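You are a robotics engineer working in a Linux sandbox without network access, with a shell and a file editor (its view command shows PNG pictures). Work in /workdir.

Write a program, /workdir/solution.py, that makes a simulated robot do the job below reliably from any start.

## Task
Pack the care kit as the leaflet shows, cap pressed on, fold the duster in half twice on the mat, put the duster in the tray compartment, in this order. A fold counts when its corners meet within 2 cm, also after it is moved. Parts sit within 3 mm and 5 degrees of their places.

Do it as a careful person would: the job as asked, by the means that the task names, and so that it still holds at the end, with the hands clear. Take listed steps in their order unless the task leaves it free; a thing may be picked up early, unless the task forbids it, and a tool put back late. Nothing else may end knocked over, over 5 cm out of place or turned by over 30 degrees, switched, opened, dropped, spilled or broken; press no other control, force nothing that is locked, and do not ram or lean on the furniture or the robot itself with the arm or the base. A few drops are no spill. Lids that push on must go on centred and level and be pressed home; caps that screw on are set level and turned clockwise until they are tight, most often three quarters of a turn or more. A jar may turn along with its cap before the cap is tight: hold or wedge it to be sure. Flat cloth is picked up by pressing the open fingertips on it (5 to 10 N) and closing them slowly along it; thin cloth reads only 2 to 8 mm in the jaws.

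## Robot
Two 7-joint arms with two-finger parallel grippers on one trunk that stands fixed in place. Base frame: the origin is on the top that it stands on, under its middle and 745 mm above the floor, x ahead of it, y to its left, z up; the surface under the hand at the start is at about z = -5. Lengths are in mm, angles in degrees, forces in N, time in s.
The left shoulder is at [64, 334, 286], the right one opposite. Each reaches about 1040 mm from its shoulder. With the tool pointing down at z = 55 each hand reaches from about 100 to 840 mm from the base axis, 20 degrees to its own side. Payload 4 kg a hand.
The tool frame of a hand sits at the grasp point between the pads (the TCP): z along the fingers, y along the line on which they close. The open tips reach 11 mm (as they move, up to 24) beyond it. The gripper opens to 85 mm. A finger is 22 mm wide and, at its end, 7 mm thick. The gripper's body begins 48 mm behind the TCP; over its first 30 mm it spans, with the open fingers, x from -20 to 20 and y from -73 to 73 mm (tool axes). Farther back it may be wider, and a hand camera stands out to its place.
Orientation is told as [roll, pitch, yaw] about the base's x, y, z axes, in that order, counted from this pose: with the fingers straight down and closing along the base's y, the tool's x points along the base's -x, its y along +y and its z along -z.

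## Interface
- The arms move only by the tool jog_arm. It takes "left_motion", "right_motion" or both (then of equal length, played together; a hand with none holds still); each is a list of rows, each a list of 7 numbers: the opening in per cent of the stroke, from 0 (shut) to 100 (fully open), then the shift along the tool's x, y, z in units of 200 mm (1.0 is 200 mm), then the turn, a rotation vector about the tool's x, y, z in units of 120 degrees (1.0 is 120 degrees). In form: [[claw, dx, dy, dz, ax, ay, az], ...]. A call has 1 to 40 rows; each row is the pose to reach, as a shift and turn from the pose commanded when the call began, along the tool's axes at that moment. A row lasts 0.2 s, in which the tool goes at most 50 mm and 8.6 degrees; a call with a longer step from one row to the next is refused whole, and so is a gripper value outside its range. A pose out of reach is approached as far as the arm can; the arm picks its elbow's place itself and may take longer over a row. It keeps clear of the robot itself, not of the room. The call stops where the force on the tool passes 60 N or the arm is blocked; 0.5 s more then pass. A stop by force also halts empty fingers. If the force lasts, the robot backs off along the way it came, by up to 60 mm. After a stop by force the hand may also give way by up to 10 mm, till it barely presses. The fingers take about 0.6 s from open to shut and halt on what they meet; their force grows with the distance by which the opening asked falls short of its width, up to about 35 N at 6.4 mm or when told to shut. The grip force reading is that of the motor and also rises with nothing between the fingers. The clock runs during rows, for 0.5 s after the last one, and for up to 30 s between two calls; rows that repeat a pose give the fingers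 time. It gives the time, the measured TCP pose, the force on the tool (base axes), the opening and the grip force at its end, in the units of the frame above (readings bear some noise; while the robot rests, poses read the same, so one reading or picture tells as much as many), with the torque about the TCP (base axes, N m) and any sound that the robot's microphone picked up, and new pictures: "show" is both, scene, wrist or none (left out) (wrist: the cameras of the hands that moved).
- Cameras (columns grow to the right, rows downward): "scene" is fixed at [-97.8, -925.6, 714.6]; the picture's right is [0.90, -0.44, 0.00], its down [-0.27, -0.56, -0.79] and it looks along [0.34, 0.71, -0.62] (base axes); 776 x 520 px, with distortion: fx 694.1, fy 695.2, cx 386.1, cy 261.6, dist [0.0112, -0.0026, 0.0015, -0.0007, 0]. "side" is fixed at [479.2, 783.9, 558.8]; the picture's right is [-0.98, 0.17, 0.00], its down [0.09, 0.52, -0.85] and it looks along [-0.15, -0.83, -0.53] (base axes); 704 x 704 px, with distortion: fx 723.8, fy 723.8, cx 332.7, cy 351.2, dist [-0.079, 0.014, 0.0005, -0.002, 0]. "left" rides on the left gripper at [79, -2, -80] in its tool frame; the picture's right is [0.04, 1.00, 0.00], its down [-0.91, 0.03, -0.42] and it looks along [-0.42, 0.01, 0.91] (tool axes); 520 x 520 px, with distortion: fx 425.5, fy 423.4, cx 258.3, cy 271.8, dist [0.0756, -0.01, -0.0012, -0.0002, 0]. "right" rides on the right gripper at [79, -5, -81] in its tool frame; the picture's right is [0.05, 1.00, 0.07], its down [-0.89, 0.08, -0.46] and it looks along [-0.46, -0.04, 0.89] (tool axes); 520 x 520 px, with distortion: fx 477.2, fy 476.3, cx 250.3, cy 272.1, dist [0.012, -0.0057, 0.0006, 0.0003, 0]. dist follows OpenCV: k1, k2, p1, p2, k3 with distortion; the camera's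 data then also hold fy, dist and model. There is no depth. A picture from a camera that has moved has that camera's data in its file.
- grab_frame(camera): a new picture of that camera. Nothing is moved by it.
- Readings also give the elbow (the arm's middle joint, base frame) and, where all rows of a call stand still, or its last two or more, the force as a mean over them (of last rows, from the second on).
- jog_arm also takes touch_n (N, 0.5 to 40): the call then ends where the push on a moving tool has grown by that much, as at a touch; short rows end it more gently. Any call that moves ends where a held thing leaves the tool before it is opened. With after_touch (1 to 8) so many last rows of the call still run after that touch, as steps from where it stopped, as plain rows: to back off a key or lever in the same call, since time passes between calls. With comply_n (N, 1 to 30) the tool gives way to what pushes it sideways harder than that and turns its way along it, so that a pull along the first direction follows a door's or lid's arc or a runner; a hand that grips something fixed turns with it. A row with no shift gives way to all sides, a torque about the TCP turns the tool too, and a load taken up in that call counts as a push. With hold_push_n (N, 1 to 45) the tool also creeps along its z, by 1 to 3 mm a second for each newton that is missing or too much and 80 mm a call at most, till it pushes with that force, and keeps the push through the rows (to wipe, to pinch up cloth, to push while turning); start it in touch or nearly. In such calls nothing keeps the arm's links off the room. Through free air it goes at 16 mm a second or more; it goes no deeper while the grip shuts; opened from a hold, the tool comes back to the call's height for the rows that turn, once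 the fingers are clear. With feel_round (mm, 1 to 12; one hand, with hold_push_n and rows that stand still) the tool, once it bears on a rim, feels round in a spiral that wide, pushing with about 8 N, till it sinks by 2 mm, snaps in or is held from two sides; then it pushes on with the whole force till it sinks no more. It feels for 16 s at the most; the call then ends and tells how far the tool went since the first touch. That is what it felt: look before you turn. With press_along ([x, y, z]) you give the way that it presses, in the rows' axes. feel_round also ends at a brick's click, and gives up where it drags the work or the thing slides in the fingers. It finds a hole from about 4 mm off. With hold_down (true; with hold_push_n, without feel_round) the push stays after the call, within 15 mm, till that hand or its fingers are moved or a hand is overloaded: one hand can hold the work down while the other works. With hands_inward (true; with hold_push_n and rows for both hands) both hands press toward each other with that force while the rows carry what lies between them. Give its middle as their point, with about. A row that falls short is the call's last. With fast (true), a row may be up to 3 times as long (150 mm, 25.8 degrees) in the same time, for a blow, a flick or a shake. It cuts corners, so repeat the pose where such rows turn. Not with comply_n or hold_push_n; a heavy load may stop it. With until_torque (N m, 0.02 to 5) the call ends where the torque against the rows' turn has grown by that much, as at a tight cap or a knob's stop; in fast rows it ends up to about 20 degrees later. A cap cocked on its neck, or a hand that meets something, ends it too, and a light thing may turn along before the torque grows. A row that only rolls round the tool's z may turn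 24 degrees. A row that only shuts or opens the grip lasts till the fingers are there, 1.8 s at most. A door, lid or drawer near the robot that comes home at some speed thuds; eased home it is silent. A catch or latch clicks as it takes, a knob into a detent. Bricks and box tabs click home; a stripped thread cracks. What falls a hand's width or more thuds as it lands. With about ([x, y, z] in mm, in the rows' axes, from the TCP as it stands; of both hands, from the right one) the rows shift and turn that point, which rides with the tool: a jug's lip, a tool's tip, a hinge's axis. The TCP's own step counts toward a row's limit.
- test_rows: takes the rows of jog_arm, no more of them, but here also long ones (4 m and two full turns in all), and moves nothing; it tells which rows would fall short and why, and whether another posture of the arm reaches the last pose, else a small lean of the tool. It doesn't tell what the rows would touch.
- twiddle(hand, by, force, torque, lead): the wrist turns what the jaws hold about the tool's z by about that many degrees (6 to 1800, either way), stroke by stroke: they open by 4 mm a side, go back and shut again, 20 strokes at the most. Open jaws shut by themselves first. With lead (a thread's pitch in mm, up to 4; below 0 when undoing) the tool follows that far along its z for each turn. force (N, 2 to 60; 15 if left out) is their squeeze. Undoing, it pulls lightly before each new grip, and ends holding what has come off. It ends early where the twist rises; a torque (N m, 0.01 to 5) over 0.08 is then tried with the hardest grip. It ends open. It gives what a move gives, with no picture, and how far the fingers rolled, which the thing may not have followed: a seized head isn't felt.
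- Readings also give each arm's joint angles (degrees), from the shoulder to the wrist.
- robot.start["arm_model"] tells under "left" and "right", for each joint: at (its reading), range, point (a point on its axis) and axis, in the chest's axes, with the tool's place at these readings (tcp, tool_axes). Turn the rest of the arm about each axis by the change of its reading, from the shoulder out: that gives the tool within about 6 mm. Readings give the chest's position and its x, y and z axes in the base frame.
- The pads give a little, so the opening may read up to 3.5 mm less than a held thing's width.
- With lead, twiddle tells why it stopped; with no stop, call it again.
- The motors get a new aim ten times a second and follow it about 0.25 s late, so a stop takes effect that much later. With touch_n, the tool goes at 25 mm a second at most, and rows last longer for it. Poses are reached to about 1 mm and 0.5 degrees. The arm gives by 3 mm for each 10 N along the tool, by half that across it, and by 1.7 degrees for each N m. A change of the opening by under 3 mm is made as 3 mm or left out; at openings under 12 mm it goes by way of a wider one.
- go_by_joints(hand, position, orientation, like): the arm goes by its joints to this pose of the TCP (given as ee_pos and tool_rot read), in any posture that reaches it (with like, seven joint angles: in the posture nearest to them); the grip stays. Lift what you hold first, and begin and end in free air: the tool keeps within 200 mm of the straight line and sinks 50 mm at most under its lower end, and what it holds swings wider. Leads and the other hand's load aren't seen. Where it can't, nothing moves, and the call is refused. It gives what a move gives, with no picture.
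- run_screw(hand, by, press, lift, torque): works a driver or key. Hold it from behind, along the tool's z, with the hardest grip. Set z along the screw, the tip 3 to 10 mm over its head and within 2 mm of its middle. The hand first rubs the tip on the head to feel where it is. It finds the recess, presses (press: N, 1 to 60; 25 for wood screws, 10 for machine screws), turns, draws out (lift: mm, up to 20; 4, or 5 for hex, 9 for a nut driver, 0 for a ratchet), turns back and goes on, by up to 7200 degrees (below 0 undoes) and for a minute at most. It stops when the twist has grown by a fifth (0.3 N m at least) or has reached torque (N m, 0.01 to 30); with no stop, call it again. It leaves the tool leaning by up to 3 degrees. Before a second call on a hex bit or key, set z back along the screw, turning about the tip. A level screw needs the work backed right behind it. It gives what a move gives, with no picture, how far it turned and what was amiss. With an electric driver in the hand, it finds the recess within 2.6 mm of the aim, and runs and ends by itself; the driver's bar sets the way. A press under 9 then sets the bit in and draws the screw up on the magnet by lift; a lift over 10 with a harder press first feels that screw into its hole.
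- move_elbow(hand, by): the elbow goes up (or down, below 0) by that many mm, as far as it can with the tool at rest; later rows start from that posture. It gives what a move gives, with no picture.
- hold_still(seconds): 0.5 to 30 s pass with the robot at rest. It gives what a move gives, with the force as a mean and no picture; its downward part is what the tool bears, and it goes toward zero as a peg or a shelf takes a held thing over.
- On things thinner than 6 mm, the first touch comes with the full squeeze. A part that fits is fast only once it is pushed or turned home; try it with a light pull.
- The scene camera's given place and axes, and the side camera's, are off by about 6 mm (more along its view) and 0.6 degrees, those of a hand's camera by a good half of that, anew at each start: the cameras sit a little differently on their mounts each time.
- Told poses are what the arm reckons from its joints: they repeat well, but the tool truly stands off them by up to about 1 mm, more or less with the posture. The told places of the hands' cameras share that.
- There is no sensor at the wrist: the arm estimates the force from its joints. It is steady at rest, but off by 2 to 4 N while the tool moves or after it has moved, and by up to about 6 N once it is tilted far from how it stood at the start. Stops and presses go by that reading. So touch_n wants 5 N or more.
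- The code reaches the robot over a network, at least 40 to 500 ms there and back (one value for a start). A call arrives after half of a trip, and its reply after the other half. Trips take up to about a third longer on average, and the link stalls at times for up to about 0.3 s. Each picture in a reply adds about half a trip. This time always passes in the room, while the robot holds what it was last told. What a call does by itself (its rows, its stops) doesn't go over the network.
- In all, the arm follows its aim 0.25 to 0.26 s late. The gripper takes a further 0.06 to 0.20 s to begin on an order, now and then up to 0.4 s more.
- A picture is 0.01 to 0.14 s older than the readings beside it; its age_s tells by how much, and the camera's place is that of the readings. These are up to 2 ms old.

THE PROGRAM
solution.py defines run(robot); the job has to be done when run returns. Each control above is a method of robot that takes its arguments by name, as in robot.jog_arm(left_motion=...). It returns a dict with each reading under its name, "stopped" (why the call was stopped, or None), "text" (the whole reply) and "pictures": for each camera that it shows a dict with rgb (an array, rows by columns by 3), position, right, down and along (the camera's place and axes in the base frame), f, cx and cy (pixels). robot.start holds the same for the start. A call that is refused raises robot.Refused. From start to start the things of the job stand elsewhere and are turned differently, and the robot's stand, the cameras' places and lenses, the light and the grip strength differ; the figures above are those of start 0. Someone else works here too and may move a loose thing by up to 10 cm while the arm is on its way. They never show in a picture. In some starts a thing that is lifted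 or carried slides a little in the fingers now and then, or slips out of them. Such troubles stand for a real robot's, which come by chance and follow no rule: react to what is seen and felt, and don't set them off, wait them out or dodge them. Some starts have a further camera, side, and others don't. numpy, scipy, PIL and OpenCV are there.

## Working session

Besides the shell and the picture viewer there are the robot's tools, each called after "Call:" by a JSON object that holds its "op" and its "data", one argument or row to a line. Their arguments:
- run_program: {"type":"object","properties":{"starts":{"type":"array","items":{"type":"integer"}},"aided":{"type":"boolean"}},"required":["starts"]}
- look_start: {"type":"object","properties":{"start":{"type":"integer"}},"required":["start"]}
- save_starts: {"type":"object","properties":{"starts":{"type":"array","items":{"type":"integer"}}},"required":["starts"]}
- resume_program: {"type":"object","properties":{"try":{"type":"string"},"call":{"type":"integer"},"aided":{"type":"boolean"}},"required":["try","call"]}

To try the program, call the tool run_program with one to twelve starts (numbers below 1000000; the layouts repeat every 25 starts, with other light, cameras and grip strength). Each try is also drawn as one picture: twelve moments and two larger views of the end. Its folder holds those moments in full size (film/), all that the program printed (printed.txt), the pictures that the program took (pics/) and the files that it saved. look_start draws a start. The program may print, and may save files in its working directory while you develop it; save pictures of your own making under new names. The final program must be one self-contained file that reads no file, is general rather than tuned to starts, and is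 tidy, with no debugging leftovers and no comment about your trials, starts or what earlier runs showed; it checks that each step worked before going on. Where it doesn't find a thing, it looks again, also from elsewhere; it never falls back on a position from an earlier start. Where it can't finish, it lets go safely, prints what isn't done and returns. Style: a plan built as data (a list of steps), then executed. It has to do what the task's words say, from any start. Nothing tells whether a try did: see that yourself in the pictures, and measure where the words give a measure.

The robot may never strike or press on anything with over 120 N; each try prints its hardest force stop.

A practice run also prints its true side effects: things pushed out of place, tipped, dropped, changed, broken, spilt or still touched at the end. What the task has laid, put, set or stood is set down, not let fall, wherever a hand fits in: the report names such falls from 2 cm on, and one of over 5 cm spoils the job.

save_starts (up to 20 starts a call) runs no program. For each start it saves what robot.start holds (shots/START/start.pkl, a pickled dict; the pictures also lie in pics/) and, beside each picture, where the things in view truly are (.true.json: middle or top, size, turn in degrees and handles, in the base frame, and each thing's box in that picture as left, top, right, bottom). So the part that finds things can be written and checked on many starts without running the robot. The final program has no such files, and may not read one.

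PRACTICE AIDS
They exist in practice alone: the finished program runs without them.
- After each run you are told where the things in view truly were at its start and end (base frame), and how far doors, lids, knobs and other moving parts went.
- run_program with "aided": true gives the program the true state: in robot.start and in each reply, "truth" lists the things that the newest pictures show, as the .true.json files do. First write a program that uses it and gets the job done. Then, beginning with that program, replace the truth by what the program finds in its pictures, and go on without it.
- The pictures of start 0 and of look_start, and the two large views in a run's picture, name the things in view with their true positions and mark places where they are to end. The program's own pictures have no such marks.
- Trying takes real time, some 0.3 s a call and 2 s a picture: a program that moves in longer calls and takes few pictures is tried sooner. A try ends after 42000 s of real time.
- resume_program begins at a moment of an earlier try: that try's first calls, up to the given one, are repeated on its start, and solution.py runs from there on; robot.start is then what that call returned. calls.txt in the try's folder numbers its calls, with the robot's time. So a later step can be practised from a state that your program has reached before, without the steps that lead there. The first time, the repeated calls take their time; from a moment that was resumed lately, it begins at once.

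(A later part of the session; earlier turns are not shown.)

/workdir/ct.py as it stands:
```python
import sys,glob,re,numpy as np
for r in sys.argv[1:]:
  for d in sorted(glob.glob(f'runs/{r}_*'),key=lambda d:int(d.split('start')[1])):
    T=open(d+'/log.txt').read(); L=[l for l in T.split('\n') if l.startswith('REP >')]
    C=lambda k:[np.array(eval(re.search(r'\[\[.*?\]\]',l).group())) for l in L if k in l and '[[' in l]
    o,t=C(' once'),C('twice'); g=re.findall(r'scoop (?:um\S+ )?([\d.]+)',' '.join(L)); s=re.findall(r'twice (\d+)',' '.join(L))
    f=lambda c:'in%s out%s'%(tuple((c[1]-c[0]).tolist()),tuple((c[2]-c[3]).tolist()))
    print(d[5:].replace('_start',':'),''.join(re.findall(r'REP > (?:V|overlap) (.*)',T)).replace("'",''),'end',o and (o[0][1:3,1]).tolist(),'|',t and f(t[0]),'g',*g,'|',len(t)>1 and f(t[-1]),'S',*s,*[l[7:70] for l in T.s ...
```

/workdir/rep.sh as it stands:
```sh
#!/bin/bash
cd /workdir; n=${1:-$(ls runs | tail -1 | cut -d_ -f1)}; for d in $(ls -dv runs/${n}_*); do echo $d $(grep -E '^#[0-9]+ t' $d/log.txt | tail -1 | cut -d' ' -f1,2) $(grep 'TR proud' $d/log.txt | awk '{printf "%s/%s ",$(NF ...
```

```bash
cd /workdir && python3 ct.py 078 | cut -c1-110; ./rep.sh 078 | grep -v '^> ' | cut -c1-130
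```

```text
078:53 -0.9 11.7 lean 15 end [-266, -268] | in(-2, 14) out(10, 16) g 2.4 2.9 | in(2, 7) out(-18, -20) S 19 35
078:54 -1.9 4.5 lean 25 end [-269, -268] | in(2, -1) out(-3, -1) g 2.0 0.0 0.0 3.6 | in(-1, -32) out(-2, -26) 
078:55 4.7 5.1 lean 5 end [-268, -269] | in(1, 4) out(1, 2) g 2.0 12.0 | in(1, 1) out(-4, -12) S 6 17
078:56 -3 -3 lean 25 end [-264, -268] | in(-2, 16) out(3, 22) g 12.9 3.5 | in(-2, 4) out(1, 11) S 24 12
078:57 -1.4 5.9 lean 20 end [-270, -270] | in(3, 6) out(4, 5) g 2.0 6.4 | in(1, 2) out(1, 1) S 8 6
078:58 4.9 6.2 lean 10 end [-268, -271] | in(1, 6) out(3, 8) g 2.0 4.0 | in(2, 2) out(-5, -12) S 10 20 pack th
078:61  end [] | [] g | False S pack the oil bottle: the right arm was stopped: stopped in row 
078:62 -3.0 6.9 lean 25 end [-270, -270] | in(3, 4) out(3, 5) g 2.5 12.3 | in(5, 2) out(5, -1) S 7 7
078:65 -4.0 7.4 lean 25 end [-269, -269] | in(-1, 6) out(-1, 4) g 2.3 6.5 | in(-4, -1) out(-4, -3) S 7 7
078:66 -0.9 7.4 lean 25 end [-268, -270] | in(1, 0) out(-1, 4) g 2.0 2.7 | in(0, -1) out(-32, -26) S 11 47
078:67 -1.6 6.8 lean 15 end [-268, -269] | in(-1, 1) out(0, 4) g 2.1 11.2 | in(0, 0) out(-2, -4) S 8 6
078:69 -3 -3 lean 10 end [-267, -273] | in(0, 12) out(4, 18) g 2.0 3.6 | in(-1, 2) out(2, 5) S 19 10 fold the 
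runs/078_start53 #450 t789.1 0.5/0.0 -0.0/0.0 0.1/0.0 0.4/0.0 0.2/0.0 0.3/0.0 0.6/0.0 0.7/0.0
runs/078_start54 #545 t959.8 0.6/0.0 0.1/0.0 0.3/0.0 0.6/0.0 0.6/0.0 0.4/0.0 0.5/0.0 0.8/0.0
!! put the duster in the compartment: the fingers do not hold the duster
!! put the duster in the compartment: the fingers do not hold the duster
runs/078_start55 #520 t1114.1 0.6/0.0 0.1/0.0 0.3/0.0 1.5/1.0 0.4/0.0 0.3/0.0 0.1/0.0 0.3/0.0 0.4/0.0
runs/078_start56 #470 t908.5 0.4/0.0 0.1/0.0 0.2/0.0 1.5/2.0 0.4/0.0 0.2/0.0 0.4/0.0 0.1/0.0 0.1/0.0
runs/078_start57 #473 t927.0 0.4/0.0 -0.2/0.0 -0.2/0.0 1.4/1.0 0.1/0.0 0.2/0.0 0.2/0.0 0.3/0.0
runs/078_start58 #571 t1137.2 0.7/0.0 0.5/0.0 0.4/0.0 2.0/1.0 0.8/0.0 0.7/0.0 0.6/0.0 0.6/0.0 0.9/0.0
!! pack the wax tin: the right arm was stopped: stopped in row 5 (right hand): the held thing left the tool; the commanded pose is
runs/078_start61 #796 t1572.5 0.5/0.0 -0.0/0.0
!! pack the oil bottle: the right arm was stopped: stopped in row 7 (right hand): the held thing left the tool; the commanded pose
!! pack the oil bottle: the oil bottle did not go into its seat
!! pack the oil bottle: the right arm was stopped: stopped in row 5 (right hand): the held thing left the tool; the commanded pose
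!! pack the oil bottle: the oil bottle was not found
!! pack the oil bottle: the oil bottle was not found
!! pack the oil bottle: the oil bottle was not found
!! Not done: pack the oil bottle; pack the bottle cap; pack the white wax stick; pack the walnut wax stick; pack the beech wax sti
runs/078_start62 #508 t978.6 0.5/0.0 -0.1/0.0 0.4/0.0 1.6/1.0 0.4/0.0 0.3/0.0 0.2/0.0 0.2/0.0 0.8/0.0
runs/078_start65 #483 t1007.5 0.6/0.0 0.1/0.0 0.3/0.0 1.6/1.0 0.6/0.0 0.3/0.0 0.3/0.0 0.3/0.0 1.1/0.0
runs/078_start66 #478 t822.6 0.4/0.0 -0.0/0.0 0.1/0.0 0.5/0.0 0.2/0.0 0.1/0.0 0.2/0.0 0.6/0.0
runs/078_start67 #505 t913.2 0.6/0.0 0.3/0.0 0.3/0.0 1.7/1.0 0.3/0.0 0.2/0.0 0.3/0.0 0.4/0.0 0.6/0.0
runs/078_start69 #529 t939.3 0.5/0.0 0.1/0.0 0.1/0.0 0.5/0.0 0.0/0.0 0.1/0.0 0.4/0.0 0.9/0.0
!! fold the duster in half: go_by_joints was refused: it found no way there; nothing moved
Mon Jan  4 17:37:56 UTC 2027
```

```bash
cd /workdir; wc -l src/*.py; cat src/g_cloth.py
```

```text
  142 src/a_base.py
  252 src/b_arm.py
  308 src/c_see.py
  135 src/d_things.py
  269 src/e_bench.py
  351 src/f_pack.py
  128 src/g_cloth.py
  154 src/h_fold.py
   63 src/z_plan.py
 1802 total
# ---------------------------------------------------------------------------------------------
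# The duster: holding it
# ---------------------------------------------------------------------------------------------
# The hands hold the cloth along a line. The frame of such a line has its origin at the
# fingertips, y along the line and x along the way in which the fingers close.

PINCH_GAP, PLEAT_GAPS = 55, (28, 22, 14)
FLAP = 23    # how much of the cloth stands between the pads


def leaning(frame, x, z, lean=0.0):
    """A line at this place in a frame, with the hands leaning toward its x."""
    return frame @ Pose(x * X + z * Z, spin(lean * Y))


@dataclass(frozen=True)
class Hold:
    """Where along a line a hand holds it, and how the hand is turned."""
    arm: Arm
    place: float
    yaw: float

    def tool(self, line, gap=0.0):
        return line @ Pose(self.place * Y + tip_reach(gap) * Z, hand_axes(self.yaw))

    def ease(self, lines, blocks):
        """The degrees left to the joints' limits along these lines; not above zero if they can't be followed."""
        tools = [self.tool(line) for line in lines]
        turns = [self.arm.joints_for(tool)[4::2].sum() for tool in tools]
        if abs(np.diff(turns)).max() > 150 or self.arm.clearance(tools, blocks, PLEAT_GAPS[0]) < 3:
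            return 0
        return min(map(self.arm.slack, tools))


@dataclass(frozen=True)
class Scoop:
    """A way to take an edge by its faces: the hand's lean, and the lower fingertip's x and z with the opening."""
    lean: float
    stops: tuple

    def line(self, frame, x, z, gap):
        return leaning(frame, x, z, self.lean) @ upright(-gap / 2 * X)

    def lines(self, frame):
        return [self.line(frame, *stop) for stop in self.stops]

    def take(self, hold, frame):
        lead([hold], self.lines(frame)[:1], self.stops[0][2], step=20)
        for before, after in zip(self.stops, self.stops[1:]):
            rows = np.linspace(before, after, int(norm(np.subtract(after, before)) / 7.5) + 2)[1:]
            lead([hold], [self.line(frame, *row) for row in rows], rows[:, 2], dwell=1 if after[2] else 3)


RIM_SCOOP = Scoop(50, ((62, 20, 50), (62, -16, 50), (21, -16, 50), (21, -16, 27.5), (3, 5, 0)))
MAT_SCOOP = Scoop(30, ((38, 10, 70), (36, 3.8, 70), (6, 3.8, 70), (6, 7.8, 0)))
LOW_SCOOP = Scoop(18, ((38, 9, 70), (36, 2.3, 70), (12, 2.3, 70), (12, 3.3, 0)))    # for a crease that lies flat


def plan_holds(bench, options):
    """The first holds that can follow their lines, and those lines. An option gives each arm's place, and lines."""
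    blocks = bench.parts() + bench.room()
    for places, lines in options:
        teams = [[Hold(arm, place, yaw) for arm, place in places.items()] for yaw in (90, -90)]
        eases = [min(hold.ease(lines, blocks) for hold in holds) for holds in teams]
        if max(eases) > 0:
            return teams[np.argmax(eases)], lines
    raise Trouble("the duster is out of reach")


def lead(holds, lines, gaps=0.0, **options):
    """Move the hands with their line through these poses and openings."""
    stops = list(zip(lines, np.broadcast_to(gaps, len(lines))))
    holds[0].arm.body.move({hold.arm: [(hold.tool(line, gap), gap) for line, gap in stops] for hold in holds}, **options)


def reach(bench, holds, line, gap):
    """Bring the open hands above a line."""
    for hold in holds:
        hold.arm.set_gap(gap)
        hold.arm.travel(hold.tool(line + 80 * Z, gap), bench.blocks(hold.arm))
    lead(holds, [line + 55 * Z], gap, step=30, dwell=1)


def press_on(holds, line):
    """Press the open fingertips on the cloth; once more, if a finger folds in under the push."""
    for _ in range(4):
        lead(holds, [line + 20 * Z], PINCH_GAP, rows=3)
        lead(holds, [line + 4 * Z], PINCH_GAP, step=8, dwell=1)
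        holds[0].arm.body.move({hold.arm: [hold.arm.aim] for hold in holds}, dwell=7, hold_push_n=8)
        if all(hold.arm.gap > PINCH_GAP - 2 for hold in holds):
            return
    raise Trouble("the fingertips do not stand square on the duster")


def pinch(holds, line):
    """Close the fingertips slowly along the cloth, which draws up a pleat.

    They shut on the pleat just above the mat. A hand that gets nothing presses again, and for longer.
    """
    body = holds[0].arm.body
    for gap in PLEAT_GAPS:
        press_on(holds, line)
        for rows in (round((PINCH_GAP - gap) / 4), 2, 2):
            if body.move({hold.arm: [(hold.arm.aim, gap)] for hold in holds}, rows=rows, dwell=1, hold_push_n=8):
                break
        lead(holds, [line + 5 * Z], gap, rows=3, dwell=1)
        lead(holds, [line + 3 * Z], rows=7, dwell=2)
        holds = [hold for hold in holds if not hold.arm.holds_something]
        if not holds:
            return
    raise Trouble("the fingers did not pick up the duster")


def carry(holds, lines, step=12, dwell=0):
    """Lead the held cloth through these lines."""
    if not all(hold.arm.holds_something for hold in holds):
        raise Trouble("the fingers do not hold the duster")
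    lead(holds, lines, step=step, dwell=dwell)
    holds[0].arm.check()


def lay_off(holds, line, gap, aside, rise):
    """Open the hands while they give way toward the flap between the pads, and take them up."""
    way = unit(level(line.axes[:, 0]))
    lead(holds, [line + aside * way + rise * Z], gap, rows=4)
    lead(holds, [line + 2 * aside * way + 45 * Z], gap, step=10)
```

```bash
cd /workdir; cat src/h_fold.py src/z_plan.py
```

```text
# ---------------------------------------------------------------------------------------------
# The duster: folding and stowing
# ---------------------------------------------------------------------------------------------
# Lifted by a pleat along its middle, the duster hangs folded once and is laid down so. Its end is
# then rested on the tray's rim, where a finger gets under both layers, and turned over to the other
# end. The paths give x and z of the held line, counted from where the corners come to lie.

DOWN_TO_MAT = ((-56, 172), (-46, 154), (-22, 128), (12, 105))
DOWN_TO_RIM = ((-90, 173), (-82, 168))
FIRST_LAY = ((57, 75), (88, 44), (106, 22), (117, 12))
RIM_Y, RIM_HOLD_Y = 96, 83
TURN_OVER = ((0.06, 58), (0.25, 92), (0.5, 103), (0.75, 75), (0.9, 40), (1, 12))
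LAST_LAY = ((-71, 90), (49, 85), (91, 50), (109, 22), (119, 10))
OVERLAP = 7    # the grip on the second crease draws the upper half back by about this much
PINCH_PLACES, PLEAT_STRETCH = (113, 89, 66), 3


def find_cloth(bench, face, distance):
    """Look from two sides for the cloth's upper face, round where it should be. Gives the views."""
    park(bench, bench.left)
    bench.right.set_gap(STROKE)
    for farther in (0, 170):
        middle = bench.cloth.out(face.spots.mean(0))
        views = [view for turn in (-35, 35) for view in bench.look_at(bench.right, middle, distance + farther, turn, 10)]
        rests = [upright(bench.cloth.at[2] * Z, bench.cloth.yaw + turn) for turn in range(-40, 41, 2)]
        guesses = [bench.cloth] + seek(face, rests, views, middle, 350, 2)[:12] if views else []
        guesses = [guess for guess in guesses
                   if norm(guess.at - bench.cloth.at) < 160 and cover(guess.out(face.spots), views, bench.cloth_tone) > 0.65]
        scored = best_fit(face, guesses[:6], views, (8, 8, 0, 0, 0, 4), reaches=(4, 3, 3))
        if scored and scored[0][1] > 0.3:
            bench.cloth = max(scored, key=lambda each: each[1] + cover(each[0].out(face.spots), views)
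                              - cover(each[0].out(face.fringe), views, bench.cloth_tone or np.inf))[0]
            return views
    raise Trouble(f"the {face.name} was not found")


def check_fold(bench, _attempt, face):
    """Find the folded duster, and see that no layer of it sticks out. Gives the views."""
    views = find_cloth(bench, face, 330)
    if cover(bench.cloth.out(face.fringe), views, bench.cloth_tone) > 0.15:
        raise Trouble("the corners of the duster do not meet")
    return views


def check_unmoved(bench, face):
    """See from near by that the cloth still lies where it was found."""
    views = [bench.right.look()]
    pose = fit(face, bench.cloth, views, (3, 3, 2, 0, 0, 1), reaches=(8, 5, 3), pivot=bench.cloth.into(bench.right.pose.at))
    if support(face, pose, views) < 0.1:
        raise Trouble("the duster has been moved")


def on_mat(bench, x, y, yaw=0.0):
    """A frame on the mat, given in that of the cloth."""
    return upright(level(bench.cloth.out([x, y, 0])) + bench.mat.at[2] * Z, bench.cloth.yaw + yaw)


def first_lay(hem, descent, rise):
    """The lines that lay the doubled cloth down with its hem trailing, and with its right end raised so high."""
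    return [leaning(hem, x, z) for x, z in descent] + [
        leaning(hem @ Pose(share * rise / 2 * Z, spin(-share * rise / 4 * X)), x, z, 10 * share)
        for (x, z), share in zip(FIRST_LAY, (0.4, 0.7, 0.9, 1))]


def hem_by_rim(bench):
    """The middle of the doubled cloth's hem when it lies on the mat, with its end on the compartment's rim."""
    hem = bench.tray @ upright([COMPARTMENT_MIDDLE[0] - FOLDED / 2, RIM_HOLD_Y + PINCH_PLACES[0] + PLEAT_STRETCH,
                                MAT_HEIGHT - TRAY_HEIGHT])
    beyond_mat = bench.mat.into(hem.out([FOLDED + 8, DUSTER_HALF, 0]))[0] - MAT_HALF[0]
    return hem @ upright(-np.clip(beyond_mat, 0, 18) * X)


def fold_first(bench, _attempt):
    """Fold the duster in half on the mat, and leave its right end on the rim of the compartment."""
    bench.cloth = bench.mat + Z
    views = find_cloth(bench, DUSTER, 470)
    bench.cloth_tone = np.median(yellowness(bench.cloth.out(DUSTER.spots), views))
    middle = on_mat(bench, 0, 0)
    flat = first_lay(bench.mat @ upright(-30 * Y), DOWN_TO_MAT, 0)
    propped = first_lay(hem_by_rim(bench), DOWN_TO_RIM, TRAY_HEIGHT - MAT_HEIGHT)
    way = [middle, middle + DOWN_TO_MAT[0][1] * Z, *flat, *propped]
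    holds, _ = plan_holds(bench, [({bench.right: -PINCH_PLACES[0], bench.left: place}, way) for place in PINCH_PLACES])
    reach(bench, holds, middle, PINCH_GAP)
    check_unmoved(bench, DUSTER)
    pinch(holds, middle)
    holds = [replace(hold, place=hold.place + np.copysign(PLEAT_STRETCH, hold.place)) for hold in holds]
    for lift, lay in ((way[1:2], flat), ([flat[3] + 15 * Z, flat[2] + 45 * Z], propped)):
        carry(holds, lift)
        carry(holds, lay[:1], step=25, dwell=3)
        carry(holds, lay[1:], dwell=5)
    lay_off(holds, propped[-1], 45, 3, 10)
    lead(holds, [propped[-1] + 110 * Z], 45, step=25)
    bench.cloth = hem_by_rim(bench) @ upright([-3, DUSTER_HALF, 2])


def turn_over(end, rim, lean):
    """The lines that take the cloth's end from the rim over to its other end, and away from there."""
    span = end.into(rim.at)[0]
    arc = [leaning(end, span + (FLAP - span) * share, z, RIM_SCOOP.lean + (lean - RIM_SCOOP.lean) * min(1, 1.25 * share))
           for share, z in TURN_OVER]
    return RIM_SCOOP.lines(rim)[:1] + arc + [leaning(end, FLAP - 22, 12, lean), leaning(end, FLAP - 30, 60, lean)]


def overlap_seen(bench):
    """How far the held upper half lies beyond the lower half, told by the line across it."""
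    guesses = [bench.cloth @ upright([FOLDED / 2, y - 70, 3]) for y in range(-21, 16, 3)]
    pose, share = best_fit(CROSS_LINE, guesses, [bench.right.look()], (0, 3, 0, 0, 0, 3))[0]
    return bench.cloth.into(pose.at)[1] + 70 if share > 0.3 else -3


def fold_second(bench, attempt):
    """Take the end that rests on the rim and lay it on the other end."""
    if attempt:
        find_cloth(bench, STRIP, 330)
    end = on_mat(bench, FOLDED / 2 - 3, -3, -90)
    rim = bench.tray @ upright([bench.tray.into(end.out([240, 2, 0]))[0], RIM_Y, 0], -90)
    (hold,), lines = plan_holds(bench, [({bench.right: 0}, turn_over(end, rim, lean)) for lean in range(-25, 20, 5)])
    reach(bench, [hold], lines[0], RIM_SCOOP.stops[0][2])
    check_unmoved(bench, STRIP)
    RIM_SCOOP.take(hold, rim)
    carry([hold], lines[1:-3])
    carry([hold], lines[-3:-2], step=8, dwell=1)
    last = lines[-3] + (OVERLAP - overlap_seen(bench)) * bench.cloth.axes[:, 1]
    carry([hold], [last], step=4, dwell=1)
    lay_off([hold], last, 13, -8, 3)
    bench.cloth = bench.cloth + 3 * Z


def stow(bench, attempt):
    """Take the folded duster by its second crease and draw it over the rim into the compartment."""
    if attempt:
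        find_cloth(bench, SQUARE, 330)
    scoop = MAT_SCOOP if attempt < 2 else LOW_SCOOP
    crease = on_mat(bench, FOLDED / 2, FLAP - DUSTER_HALF, -90)
    end = bench.tray @ upright([COMPARTMENT_MIDDLE[0], FOLDED / 2, -COMPARTMENT_DEPTH], -90)
    way = [leaning(crease, -20, 70)] + [leaning(end, x, z, max(0, x / 8)) for x, z in LAST_LAY]
    (hold,), lines = plan_holds(bench, [({bench.right: 0}, scoop.lines(crease) + way)])
    reach(bench, [hold], lines[0], scoop.stops[0][2])
    check_unmoved(bench, SQUARE)
    scoop.take(hold, crease)
    carry([hold], way)
    lay_off([hold], way[-1], 24, (24 - hold.arm.gap) / 3, 3)
    bench.cloth = end @ upright([0, -FOLDED / 2, 5], 90)


def check_stowed(bench, attempt):
    """See that the duster lies within the compartment and is still folded."""
    views = check_fold(bench, attempt, SQUARE)
    rim = bench.tray.out(rectangle_outline(*COMPARTMENT_MIDDLE, *np.add(COMPARTMENT_HALF, 5), 8)[0])
    aside = bench.tray.into(bench.cloth.out(SQUARE.spots.mean(0)))[:2] - COMPARTMENT_MIDDLE
    if abs(aside).max() > FOLDED / 4 or cover(rim, views, bench.cloth_tone) > 0.04:
        raise Trouble("the duster is not within the compartment")


# ---------------------------------------------------------------------------------------------
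# The plan
# ---------------------------------------------------------------------------------------------

@dataclass(frozen=True)
class Step:
    """A step of the job. Its action checks its own outcome and raises Trouble if that is not right."""
    name: str
    action: object
    arguments: tuple = ()
    attempts: int = 3


def let_go(bench):
    """Set down whatever the hands still hold, and take them up from the work."""
    arms = bench.left, bench.right
    laden = [arm for arm in arms if arm.holds_something]
    if laden:
        bench.body.move({arm: [Pose(level(arm.aim.at) + (bench.floor_at(arm.aim.at) + 35) * Z, arm.aim.axes)]
                         for arm in laden}, step=5, touch_n=7)
    for arm in laden:
        arm.load = np.empty((0, 3))
        arm.set_gap(arm.gap + 12, 3)
    bench.body.move({arm: [arm.raised(arm.aim, bench.table + 140, 0, False)] for arm in arms}, step=15)


def stand_clear(bench, _attempt):
    for arm in (bench.left, bench.right):
        park(bench, arm)


PLAN = [
    Step("find the tray, the mat and the leaflet", find_furniture),
    Step("find the parts of the kit", find_parts),
    *(Step(f"pack the {part.name}", pack, (part,), 6) for part in LOOSE + RACKED),
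    Step("fold the duster in half", fold_first),
    Step("check the first fold", check_fold, (STRIP,), 2),
    Step("fold the duster in half again", fold_second),
    Step("check the second fold", check_fold, (SQUARE,), 2),
    Step("put the duster in the compartment", stow, (), 4),
    Step("check the duster in the compartment", check_stowed, (), 2),
    Step("take the hands clear", stand_clear),
]


def carry_out(bench, step):
    for attempt in range(step.attempts):
        try:
            step.action(bench, attempt, *step.arguments)
            return True
        except Trouble as trouble:
            print(f"{step.name}: {trouble}")
            with suppress(Trouble):
                let_go(bench)
    return False


def run(robot):
    bench = Bench(robot)
    for index, step in enumerate(PLAN):
        if not carry_out(bench, step):
            print("Not done:", "; ".join(step.name for step in PLAN[index:]))
            return
```

```bash
cd /workdir; cat src/a_base.py src/b_arm.py
```

```text
"""Pack the care kit, fold the duster twice on the mat and lay it in the tray's compartment.

Lengths are in mm, angles in degrees and forces in N. The frames of the tray and of the mat have
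x pointing away from the robot, y to its left and z up.
"""
from contextlib import suppress
from dataclasses import dataclass, replace
from functools import cached_property, lru_cache
from itertools import islice, permutations, product

import cv2
import numpy as np
from scipy.optimize import linear_sum_assignment
from scipy.spatial.transform import Rotation

X, Y, Z = np.eye(3)
FINGERS_DOWN = np.diag([-1.0, 1.0, -1.0])


class Trouble(Exception):
    """A step did not work out."""


# ---------------------------------------------------------------------------------------------
# Geometry
# ---------------------------------------------------------------------------------------------

def norm(vector):
    return np.linalg.norm(vector, axis=-1)


def unit(vector):
    return vector / np.maximum(norm(vector), 1e-9)[..., None]


def level(vector):
    return vector * [1, 1, 0]


def bearing(vector):
    return np.degrees(np.arctan2(vector[1], vector[0]))


def wrap(angle, period=360):
    return (angle + period / 2) % period - period / 2


def sin(angle):
    return np.sin(np.radians(angle))


def cos(angle):
    return np.cos(np.radians(angle))


def spin(rotation_vector):
    return cv2.Rodrigues(np.radians(np.asarray(rotation_vector, float)))[0]


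def spin_of(axes):
    return Rotation.from_matrix(axes).as_rotvec(degrees=True)


def hand_axes(yaw, pitch=0.0):
    """Tool axes with the fingers down, tipped about their closing line (camera up if above 0)."""
    return spin(yaw * Z) @ spin(pitch * Y) @ FINGERS_DOWN


@dataclass(frozen=True)
class Pose:
    """A frame: its origin and, as columns, its axes."""
    at: np.ndarray
    axes: np.ndarray

    def __matmul__(self, other):
        return Pose(self.out(other.at), self.axes @ other.axes)

    def __add__(self, shift):
        return Pose(self.at + shift, self.axes)

    def out(self, points):
        return np.asarray(points, float) @ self.axes.T + self.at

    def into(self, points):
        return (points - self.at) @ self.axes

    def inverse(self):
        return Pose(-self.at @ self.axes, self.axes.T)

    def turned(self, rotation_vector):
        return Pose(self.at, spin(rotation_vector) @ self.axes)

    def toward(self, other, share):
        return Pose(self.at + share * (other.at - self.at),
                    self.axes @ spin(share * spin_of(self.axes.T @ other.axes)))

    @property
    def yaw(self):
        return bearing(self.axes[:, 0])


def upright(at, yaw=0.0):
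    return Pose(np.asarray(at, float), spin(yaw * Z))


@dataclass(frozen=True)
class Block:
    """A box that the hands keep clear of; its edges along z are rounded."""
    pose: Pose
    low: tuple
    high: tuple
    rounding: float = 0.0

    @cached_property
    def top(self):
        return self.pose.out(list(product(*zip(self.low, self.high))))[:, 2].max()

    def distance(self, points):
        local = self.pose.into(points)
        beyond = np.maximum(self.low - local, local - self.high)
        across = beyond[..., :2] + self.rounding
        side = norm(np.maximum(across, 0)) + np.minimum(across.max(-1), 0) - self.rounding
        end = beyond[..., 2]
        return np.hypot(np.maximum(side, 0), np.maximum(end, 0)) + np.minimum(np.maximum(side, end), 0)


def pillar(at, radius, bottom, top):
    return Block(upright(level(at)), (-radius, -radius, bottom), (radius, radius, top), radius)


def box_skin(low, high, spacing):
    """Points on the faces of a box."""
    ticks = [np.linspace(a, b, int(np.ceil((b - a) / spacing)) + 1) for a, b in zip(low, high)]
    grid = np.stack(np.meshgrid(*ticks), -1).reshape(-1, 3)
    return grid[(np.isclose(grid, low) | np.isclose(grid, high)).any(1)]


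def ring(radius, height, count):
    angles = (np.arange(count) + 0.5) * 360 / count
    return np.c_[radius * cos(angles), radius * sin(angles), np.full(count, height)]


# ---------------------------------------------------------------------------------------------
# The arms
# ---------------------------------------------------------------------------------------------

STROKE = 85.0
PAD_HALF_WIDTH = 11.0
LINK_RADIUS = 46.0


def tip_reach(gap):
    """How far the fingertips stand beyond the TCP; they swing on a linkage."""
    return np.sqrt(57.1 ** 2 - (gap / 2 - 5) ** 2) - 32.6


def finger_boxes(gap):
    """Pad, back and knuckle of both fingers, each as its low and high corner in the tool frame."""
    inner, tip = gap / 2, tip_reach(gap)
    boxes = [((-11, inner, tip - 40), (11, inner + 7.5, tip)),
             ((-11, inner + 7, tip - 40), (11, inner + 14, tip - 6)),
             ((-16, inner, tip - 70), (16, inner + 31, tip - 39))]
    return boxes + [((a[0], -b[1], a[2]), (b[0], -a[1], b[2])) for a, b in boxes]


@lru_cache(None)
def hand_skin(gap):
    """Points on the fingers, linkage, palm, counterweight, cameras and wrist, in the tool frame."""
    linkage = 64 + gap / 8
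    boxes = [((-10, -linkage, -90), (10, linkage, -50)), ((-20, -42, -100), (20, 42, -48)),
             ((-55, -16, -119), (-30, 16, -82)), ((63, -13, -115), (97, 13, -83)),
             ((35, -46, -165), (80, 46, -142))]
    return np.vstack([box_skin(*box, 8) for box in finger_boxes(gap)]
                     + [box_skin(*box, 16) for box in boxes]
                     + [ring(39 if z > -260 else 55, z, 14) for z in range(-100, -350, -20)])


class Arm:
    """One arm: its readings, and its kinematics with the elbow straight above the reach."""

    def __init__(self, body, name):
        self.body, self.name = body, name
        model = body.reply["arm_model"][name]
        points = np.array(model["point"]) + body.reply["chest position"]
        self.shoulder = level(points[0]) + points[1, 2] * Z
        self.upper, self.fore = norm(points[3] - points[1]), norm(points[5] - points[3])
        self.hand = norm(np.subtract(model["tcp"], model["point"][5]))
        self.sense = np.sign(model["axis"][0][2])
        self.limits = np.array(model["range"])
        self.aim = self.pose
        self.aim_gap = min(self.gap, STROKE)
        self.load = np.empty((0, 3))
        self.camera_error = upright(np.zeros(3))
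        self.mount = self.pose.inverse() @ self.look().camera

    def reading(self, key):
        return np.array(self.body.reply[f"{self.name}_{key}"], float)

    @property
    def pose(self):
        turn = Rotation.from_euler("xyz", self.reading("tool_rot"), degrees=True)
        return Pose(self.reading("ee_pos"), turn.as_matrix() @ FINGERS_DOWN)

    @property
    def gap(self):
        return float(self.reading("finger_gap"))

    @property
    def holds_something(self):
        return self.aim_gap == 0 and self.gap > 0.7

    def joints_for(self, pose):
        wrist = pose.at - self.hand * pose.axes[:, 2] - self.shoulder
        stretch = (wrist @ wrist - self.upper ** 2 - self.fore ** 2) / (2 * self.upper * self.fore)
        elbow = np.degrees(np.arccos(np.clip(stretch, -1, 1)))
        lift = bearing([wrist[2], norm(wrist[:2])]) - bearing(
            [self.upper + self.fore * cos(elbow), self.fore * sin(elbow)])
        rest = (spin(bearing(wrist) * Z) @ spin((lift + elbow) * Y)).T @ pose.axes * [-1, -1, 1]
        twist = wrap(bearing(rest[:, 2]), 180)
        rest = spin(-twist * Z) @ rest
        bend, roll = bearing([rest[2, 2], rest[0, 2]]), bearing([rest[1, 1], rest[1, 0]])
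        return np.array([self.sense * bearing(wrist), lift, 0, elbow,
                         -self.sense * twist, bend, -self.sense * roll])

    def pose_for(self, joints):
        twists = joints[::2] * self.sense * [1, -1, -1, -1]
        at, axes = self.shoulder, np.eye(3)
        for twist, bend, length in zip(twists, joints[1::2], (self.upper, self.fore, self.hand)):
            axes = axes @ spin(twist * Z) @ spin(bend * Y)
            at = at + length * axes[:, 2]
        return Pose(at, axes @ spin(twists[3] * Z) * [-1, -1, 1])

    def links(self, joints):
        """Points along the middle of the upper arm and the forearm."""
        upper, fore = (spin(self.sense * joints[0] * Z) @ spin(bend * Y) @ Z for bend in np.cumsum(joints[[1, 3]]))
        shares = np.linspace(0, 1, 10)[1:, None]
        return self.shoulder + np.vstack([shares * self.upper * upper, self.upper * upper + shares * self.fore * fore])

    def slack(self, pose):
        """Degrees left to the nearest joint limit; a nearly straight elbow counts as one."""
        joints = self.joints_for(pose)
        return min((joints - self.limits[:, 0]).min(), (self.limits[:, 1] - joints).min(),
                   (joints[3] - 14) / 2)

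    def move(self, *waypoints, **options):
        return self.body.move({self: waypoints}, **options)

    def set_gap(self, gap, rows=2):
        self.move((self.aim, gap), rows=rows, dwell=1)

    def settle(self, pose):
        """Go to a pose nearby and take out what the joints' friction leaves over."""
        for _ in range(4):
            self.aim = self.pose
            self.move(pose, step=20, dwell=1)
            self.check()
            if norm(self.pose.at - pose.at) < 0.3:
                break

    def swing(self, pose):
        """Go to a pose by the joints, in the planned posture."""
        angles = Rotation.from_matrix(pose.axes @ FINGERS_DOWN).as_euler("xyz", degrees=True)
        reply = self.body.call("go_by_joints", hand=self.name, position=pose.at.tolist(),
                               orientation=angles.tolist(), like=self.joints_for(pose).tolist())
        self.aim = self.pose if reply["stopped"] else pose
        self.check()

    def check(self):
        if self.body.reply["stopped"]:
            raise Trouble(f"the {self.name} arm was stopped: {self.body.reply['stopped']}")

    def clearance(self, poses, blocks, gap=None, load=None):
        """The least distance from the hand and its load, at these poses, to the blocks."""
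        skin = np.vstack([hand_skin(round(self.aim_gap if gap is None else gap)),
                          self.load if load is None else load])
        points = np.vstack([pose.out(skin) for pose in poses])
        coarse = points[::12]
        near = [block for block in blocks if block.distance(coarse).min() < 90]
        return min([block.distance(points).min() for block in near], default=50.0)

    def raised(self, pose, height, radius, straight):
        """The pose moved up to a height and out from the arm's column, where it is short of them."""
        outward = level(pose.at - self.shoulder)
        return Pose(pose.at + max(0, height - pose.at[2]) * Z + max(0, radius - norm(outward)) * unit(outward),
                    hand_axes(bearing(pose.axes[:, 1]) - 90) if straight else pose.axes)

    def sweep(self, start, end):
        """The tool's poses while the joints go evenly from one set of angles to another."""
        count = int(np.abs((end - start) * [3, 3, 2, 3, 1, 2, 0.8]).max() / 6) + 3
        return [self.pose_for(joints) for joints in np.linspace(start, end, count)]

    def route(self, goal, blocks):
        """The lowest chain of joint moves to the goal that stays clear of the blocks."""
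        start, here = self.pose, self.reading("joint angles")
        wanted = min(20, self.clearance([start, goal], blocks) - 2)
        floor = min(start.at[2], goal.at[2])
        routes = []
        for straight, rise, radius in product((False, True), (0, 40, 80, 130, 200, 280), (0, 180, 320)):
            first, last = (self.raised(pose, floor + rise, radius, straight) for pose in (start, goal))
            routes.append([first, last])
        for rise in (0, 80, 160):
            first, last = (self.raised(pose, floor + rise, 0, False) for pose in (start, goal))
            for a, b in permutations(map(self.joints_for, (first, last))):
                routes.append([first, self.pose_for(np.r_[a[0], b[1:]]), last])
        best, widest = None, min(3, wanted)
        for vias in routes:
            route = [via for via in vias if min(norm(via.at - start.at), norm(via.at - goal.at)) > 5] + [goal]
            if any(self.slack(via) < 0 for via in route[:-1]):
                continue
            stops = [here] + [self.joints_for(pose) for pose in route]
            room = self.clearance([pose for a, b in zip(stops, stops[1:]) for pose in self.sweep(a, b)], blocks)
            if room >= wanted:
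                return route
            if room > widest:
                best, widest = route, room
        if best is None:
            raise Trouble(f"the {self.name} arm has no clear way")
        return best

    def travel(self, goal, blocks):
        """Go to a pose by a clear way; a load is carried slowly."""
        for pose in self.route(goal, blocks):
            if len(self.load):
                if self.move(*self.sweep(self.joints_for(self.aim), self.joints_for(pose))[1:], step=22):
                    continue
                self.check()
            self.swing(pose)

    def look(self):
        return View(self, self.body.robot.grab_frame(camera=self.name)["pictures"][self.name])

    def blocks(self):
        """Its hand, cameras and links, for the other arm to keep clear of."""
        return [Block(self.pose, (-45, -75, -330), (45, 75, -45), 30), Block(self.pose, (-16, -60, -45), (16, 60, 25)),
                Block(self.pose, (-55, -46, -165), (97, 46, -83)),
                *(pillar(point, LINK_RADIUS, point[2] - LINK_RADIUS, point[2] + LINK_RADIUS)
                  for point in self.links(self.joints_for(self.pose))[1::2])]


class Body:
    """The robot: both arms, their cameras and the latest readings."""

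    def __init__(self, robot):
        self.robot, self.reply = robot, robot.start
        self.left, self.right = Arm(self, "left"), Arm(self, "right")

    def call(self, control, **arguments):
        try:
            self.reply = getattr(self.robot, control)(**arguments)
        except self.robot.Refused as refusal:
            raise Trouble(f"{control} was refused: {refusal}") from None
        return self.reply

    def move(self, paths, step=40.0, rows=1, dwell=0, **options):
        """Lead hands together along straight lines through waypoints: poses or (pose, gap) pairs.

        Each leg takes at least so many rows, of at most one step each. Tells whether all were run.
        """
        tracks = {arm: [(arm.aim, arm.aim_gap)] for arm in paths}
        for ends in zip(*paths.values()):
            legs = [(track, *track[-1], *(end if isinstance(end, tuple) else (end, track[-1][1])))
                    for track, end in zip(tracks.values(), ends)]
            count = int(np.ceil(max(max(rows, norm(b.at - a.at) / step, norm(spin_of(a.axes.T @ b.axes)) / 8)
                                    for _, a, _, b, _ in legs)))
            for track, a, gap_a, b, gap_b in legs:
                track += [(a.toward(b, share), gap_a + share * (gap_b - gap_a))
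                          for share in np.arange(1, count + 1) / count]
        tracks = {arm: track[1:] + track[-1:] * dwell for arm, track in tracks.items()}
        for first in range(0, max(map(len, tracks.values())), 40):
            motions = {}
            for arm, track in tracks.items():
                batch, back = track[first:first + 40], arm.aim.inverse()
                motions[f"{arm.name}_motion"] = [
                    np.r_[np.clip(100 * gap / STROKE, 0, 100), (back @ pose).at / 200,
                          spin_of((back @ pose).axes) / 120].tolist() for pose, gap in batch]
                arm.aim, arm.aim_gap = batch[-1]
            reply = self.call("jog_arm", **motions, **options)
            cut_short = bool(reply["stopped"]) or "out of reach" in reply["text"]
            if cut_short or "hold_push_n" in options:
                for arm in paths:
                    arm.aim = arm.pose
            if cut_short:
                return False
        return True

    def blocks(self, table):
        """The robot's own columns, foot plates, shoulders and middle post."""
        blocks = [pillar(np.zeros(3), 47, table, 400), Block(upright(np.zeros(3)), (-80, -25, 60), (80, 25, 135))]
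        for arm in (self.left, self.right):
            blocks += [pillar(arm.shoulder, 48, table, 330), pillar(arm.shoulder, 75, 190, 335),
                       Block(upright(level(arm.shoulder)), (-56, -56, table), (56, 56, 1))]
        return blocks
```

```bash
cd /workdir; cat mf.sh mx.sh ex.sh rs2.sh rep.sh; echo ------; cat dev/r5.py; echo -----; cat dev/r7.py; echo -----; cat dev/r6.py; echo; cat sn.py; cat ct.py; ls dev
```

```text
#!/bin/bash
cd /workdir; ./mk.sh src/[a-z]_*.py dev/hooks.py dev/hooks2.py dev/cx.py dev/y.py
#!/bin/bash
cd /workdir; ./mk.sh src/[a-z]_*.py dev/hooks.py dev/hooks2.py dev/tb.py dev/ids.py dev/cx.py dev/x.py
#!/bin/bash
cd /workdir; (cat dev/r5.py; echo "MAT_SCOOP=$1") > /tmp/r.py; ./rs2.sh '066_start12 066_start6 066_start5 065_start44 054_start34 070_start19 070_start0' 'put the duster in the compartment' /tmp/r.py | tr '\n' ' '
#!/bin/bash
# rs2.sh 'try try ..' step file : resume build for several tries
cd /workdir; ./mk.sh src/[a-z]_*.py dev/hooks.py dev/hooks2.py dev/cx.py dev/y.py $3
python3 - <<F
import pickle
L=[]
for t in '$1'.split():
    S=pickle.load(open('runs/%s/states.pkl'%t,'rb')); L.append(S['$2']); print(t,L[-1]['n'])
open('solution.py','a').write("ST=pickle.loads(bytes.fromhex(%r))\nPLAN=[Step('load',lambda b,a:load_state(b,min(ST,key=lambda s:norm(s['tcp']-b.right.pose.at))))]+PLAN\n"%pickle.dumps(L).hex())
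F
#!/bin/bash
cd /workdir; n=${1:-$(ls runs | tail -1 | cut -d_ -f1)}; for d in $(ls -dv runs/${n}_*); do echo $d $(grep -E '^#[0-9]+ t' $d/log.txt | tail -1 | cut -d' ' -f1,2) $(grep 'TR proud' $d/log.txt | awk '{printf "%s/%s ",$(NF-2),$(NF-1)}'); grep -E 'REP (!!|CRASH|>)|Error' $d/log.txt | cut -c5-${2:-170}; grep -E '^  File' $d/log.txt | tail -2; done; date
------
def side_pose(b,frame,target):
    a=b.left; a.aim_gap=0; blocks=b.blocks(a)
    for z,x,y,low,roll in product((70,100,130,170),(-25,-60,-90),(-190,-240),(70,0),range(0,360,20)):
        c=frame.out((x,y,z)); d=unit(frame.out(target)-low*Z-c); r=spin(roll*d)@unit(np.cross(d,Z)); p=Pose(c,np.c_[r,np.cross(d,r),d])@a.mount.inverse()
        if a.slack(p)>3 and frame.into(p.at)[0]<-25 and a.clearance([p,p+55*Z],blocks,0)>14:
            with suppress(Trouble): a.route(p,blocks); log('REP > side',x,y,z,low,roll); return p
def side_view(b,frame,at,target):
    b.left.set_gap(0); b.left.travel(side_pose(b,frame,target),b.blocks(b.left)); log("REP >",b.left.clearance([b.left.aim],b.blocks(b.left),80)); b.left.set_gap(80,4)
def snap(b,frame,name):
    v=b.left.look(); d=DATA[-1]; d['tag']='snap '+name; g=np.stack(np.meshgrid(np.linspace(-70,50,480),[-67.],np.linspace(55,-15,280),indexing='ij'),-1)[:,0].transpose(1,0,2)
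    d['grid']=v.project(frame.out(g.reshape(-1,3)))[0 if isinstance(v.project(frame.at[None]),tuple) else slice(None)].reshape(280,480,-1)[...,:2].astype(np.float32)
SIDE=False
def exp(bench,a):
    bench.cloth = hem_by_rim(bench) @ upright([-3, DUSTER_HALF, 5])
    v=find_cloth(bench,SQUARE,330); bench.cloth_tone=np.median(yellowness(bench.cloth.out(SQUARE.spots), v))
    if SIDE:
        def take(S,hold,crease):
            side_view(bench,crease,0,(0,-67,12))
            for k in range(1,len(S.stops)):
                _take(Scoop(S.lean,S.stops[k-1:k+1]),hold,crease); snap(bench,crease,'%s g%.1f'%(S.stops[k],hold.arm.gap))
            NOTE.append(hold.arm.gap)
        Scoop.take=take
    stow(bench,0); find_cloth(bench,SQUARE,330)
PLAN=[Step('exp',exp,(),1)]
-----
def exp(bench,a):
    bench.cloth = hem_by_rim(bench) @ upright([-3, DUSTER_HALF, 5])
    v=find_cloth(bench,SQUARE,330); bench.cloth_tone=np.median(yellowness(bench.cloth.out(SQUARE.spots), v))
PLAN=[Step('exp',exp,(),1)]+PLAN[-3:]
-----
def shot(b):
    for c in('scene','side'):
        with suppress(Exception):
            r=b.body.robot.grab_frame(camera=c); DATA.append(dict(tag=c,pic=r['pictures'][c],tray=(b.tray.at,b.tray.axes)))
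    C=np.array(TRUTH['duster']['own_corners']); log('REP >',I_(b.tray.into(C)))
def exp(bench,a):
    for arm in(bench.left,bench.right): arm.aim_gap=0
    holds=[Hold(bench.right,-116,90),Hold(bench.left,116,90)]
    L=first_lay(hem_by_rim(bench), DOWN_TO_RIM, TRAY_HEIGHT - MAT_HEIGHT)
    shot(bench)
    for l in (L[1],*[L[1].toward(L[2],s) for s in(.25,.5,.75,1)],L[3]): carry(holds,[l]); shot(bench)
    carry(holds,L[4:]); shot(bench)
PLAN=[Step('exp',exp,(),1)]

import sys,pickle,cv2,numpy as np,glob
ims=[]
for r in sys.argv[1:]:
  for d in pickle.load(open(glob.glob(f'runs/{r}*')[0]+'/data.pkl','rb')):
    if 'grid' in d:
        im=cv2.remap(np.ascontiguousarray(cv2.imdecode(d['pic']['rgb'],1)[...,::-1]),d['grid'],None,cv2.INTER_CUBIC)
        for x in range(-60,50,10): cv2.line(im,((x+70)*4,217),((x+70)*4,223+6*(x==0)),(255,255,255))
        cv2.putText(im,d['tag'][5:],(3,270),0,.5,(255,255,255),1); ims.append(im)
ims+=[0*ims[0]]*(-len(ims)%3)
cv2.imwrite('v/m.png',np.vstack([np.hstack(ims[i:i+3]) for i in range(0,len(ims),3)]))
import sys,glob,re,numpy as np
for r in sys.argv[1:]:
  for d in sorted(glob.glob(f'runs/{r}_*'),key=lambda d:int(d.split('start')[1])):
    T=open(d+'/log.txt').read(); L=[l for l in T.split('\n') if l.startswith('REP >')]
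    C=lambda k:[np.array(eval(re.search(r'\[\[.*?\]\]',l).group())) for l in L if k in l and '[[' in l]
    o,t=C(' once'),C('twice'); g=re.findall(r'scoop (?:um\S+ )?([\d.]+)',' '.join(L)); s=re.findall(r'twice (\d+)',' '.join(L))
    f=lambda c:'in%s out%s'%(tuple((c[1]-c[0]).tolist()),tuple((c[2]-c[3]).tolist()))
    print(d[5:].replace('_start',':'),''.join(re.findall(r'REP > (?:V|overlap) (.*)',T)).replace("'",''),'end',o and (o[0][1:3,1]).tolist(),'|',t and f(t[0]),'g',*g,'|',len(t)>1 and f(t[-1]),'S',*s,*[l[7:70] for l in T.split('\n') if l.startswith(('REP !!','REP CRASH'))][:1])
base0.py
base1.py
cx.py
hooks.py
hooks2.py
ids.py
l.py
pack1.py
r1.py
r2.py
r3.py
r4.py
r5.py
r6.py
r7.py
run1.py
run2.py
tb.py
x.py
x_full.py
y.py
```

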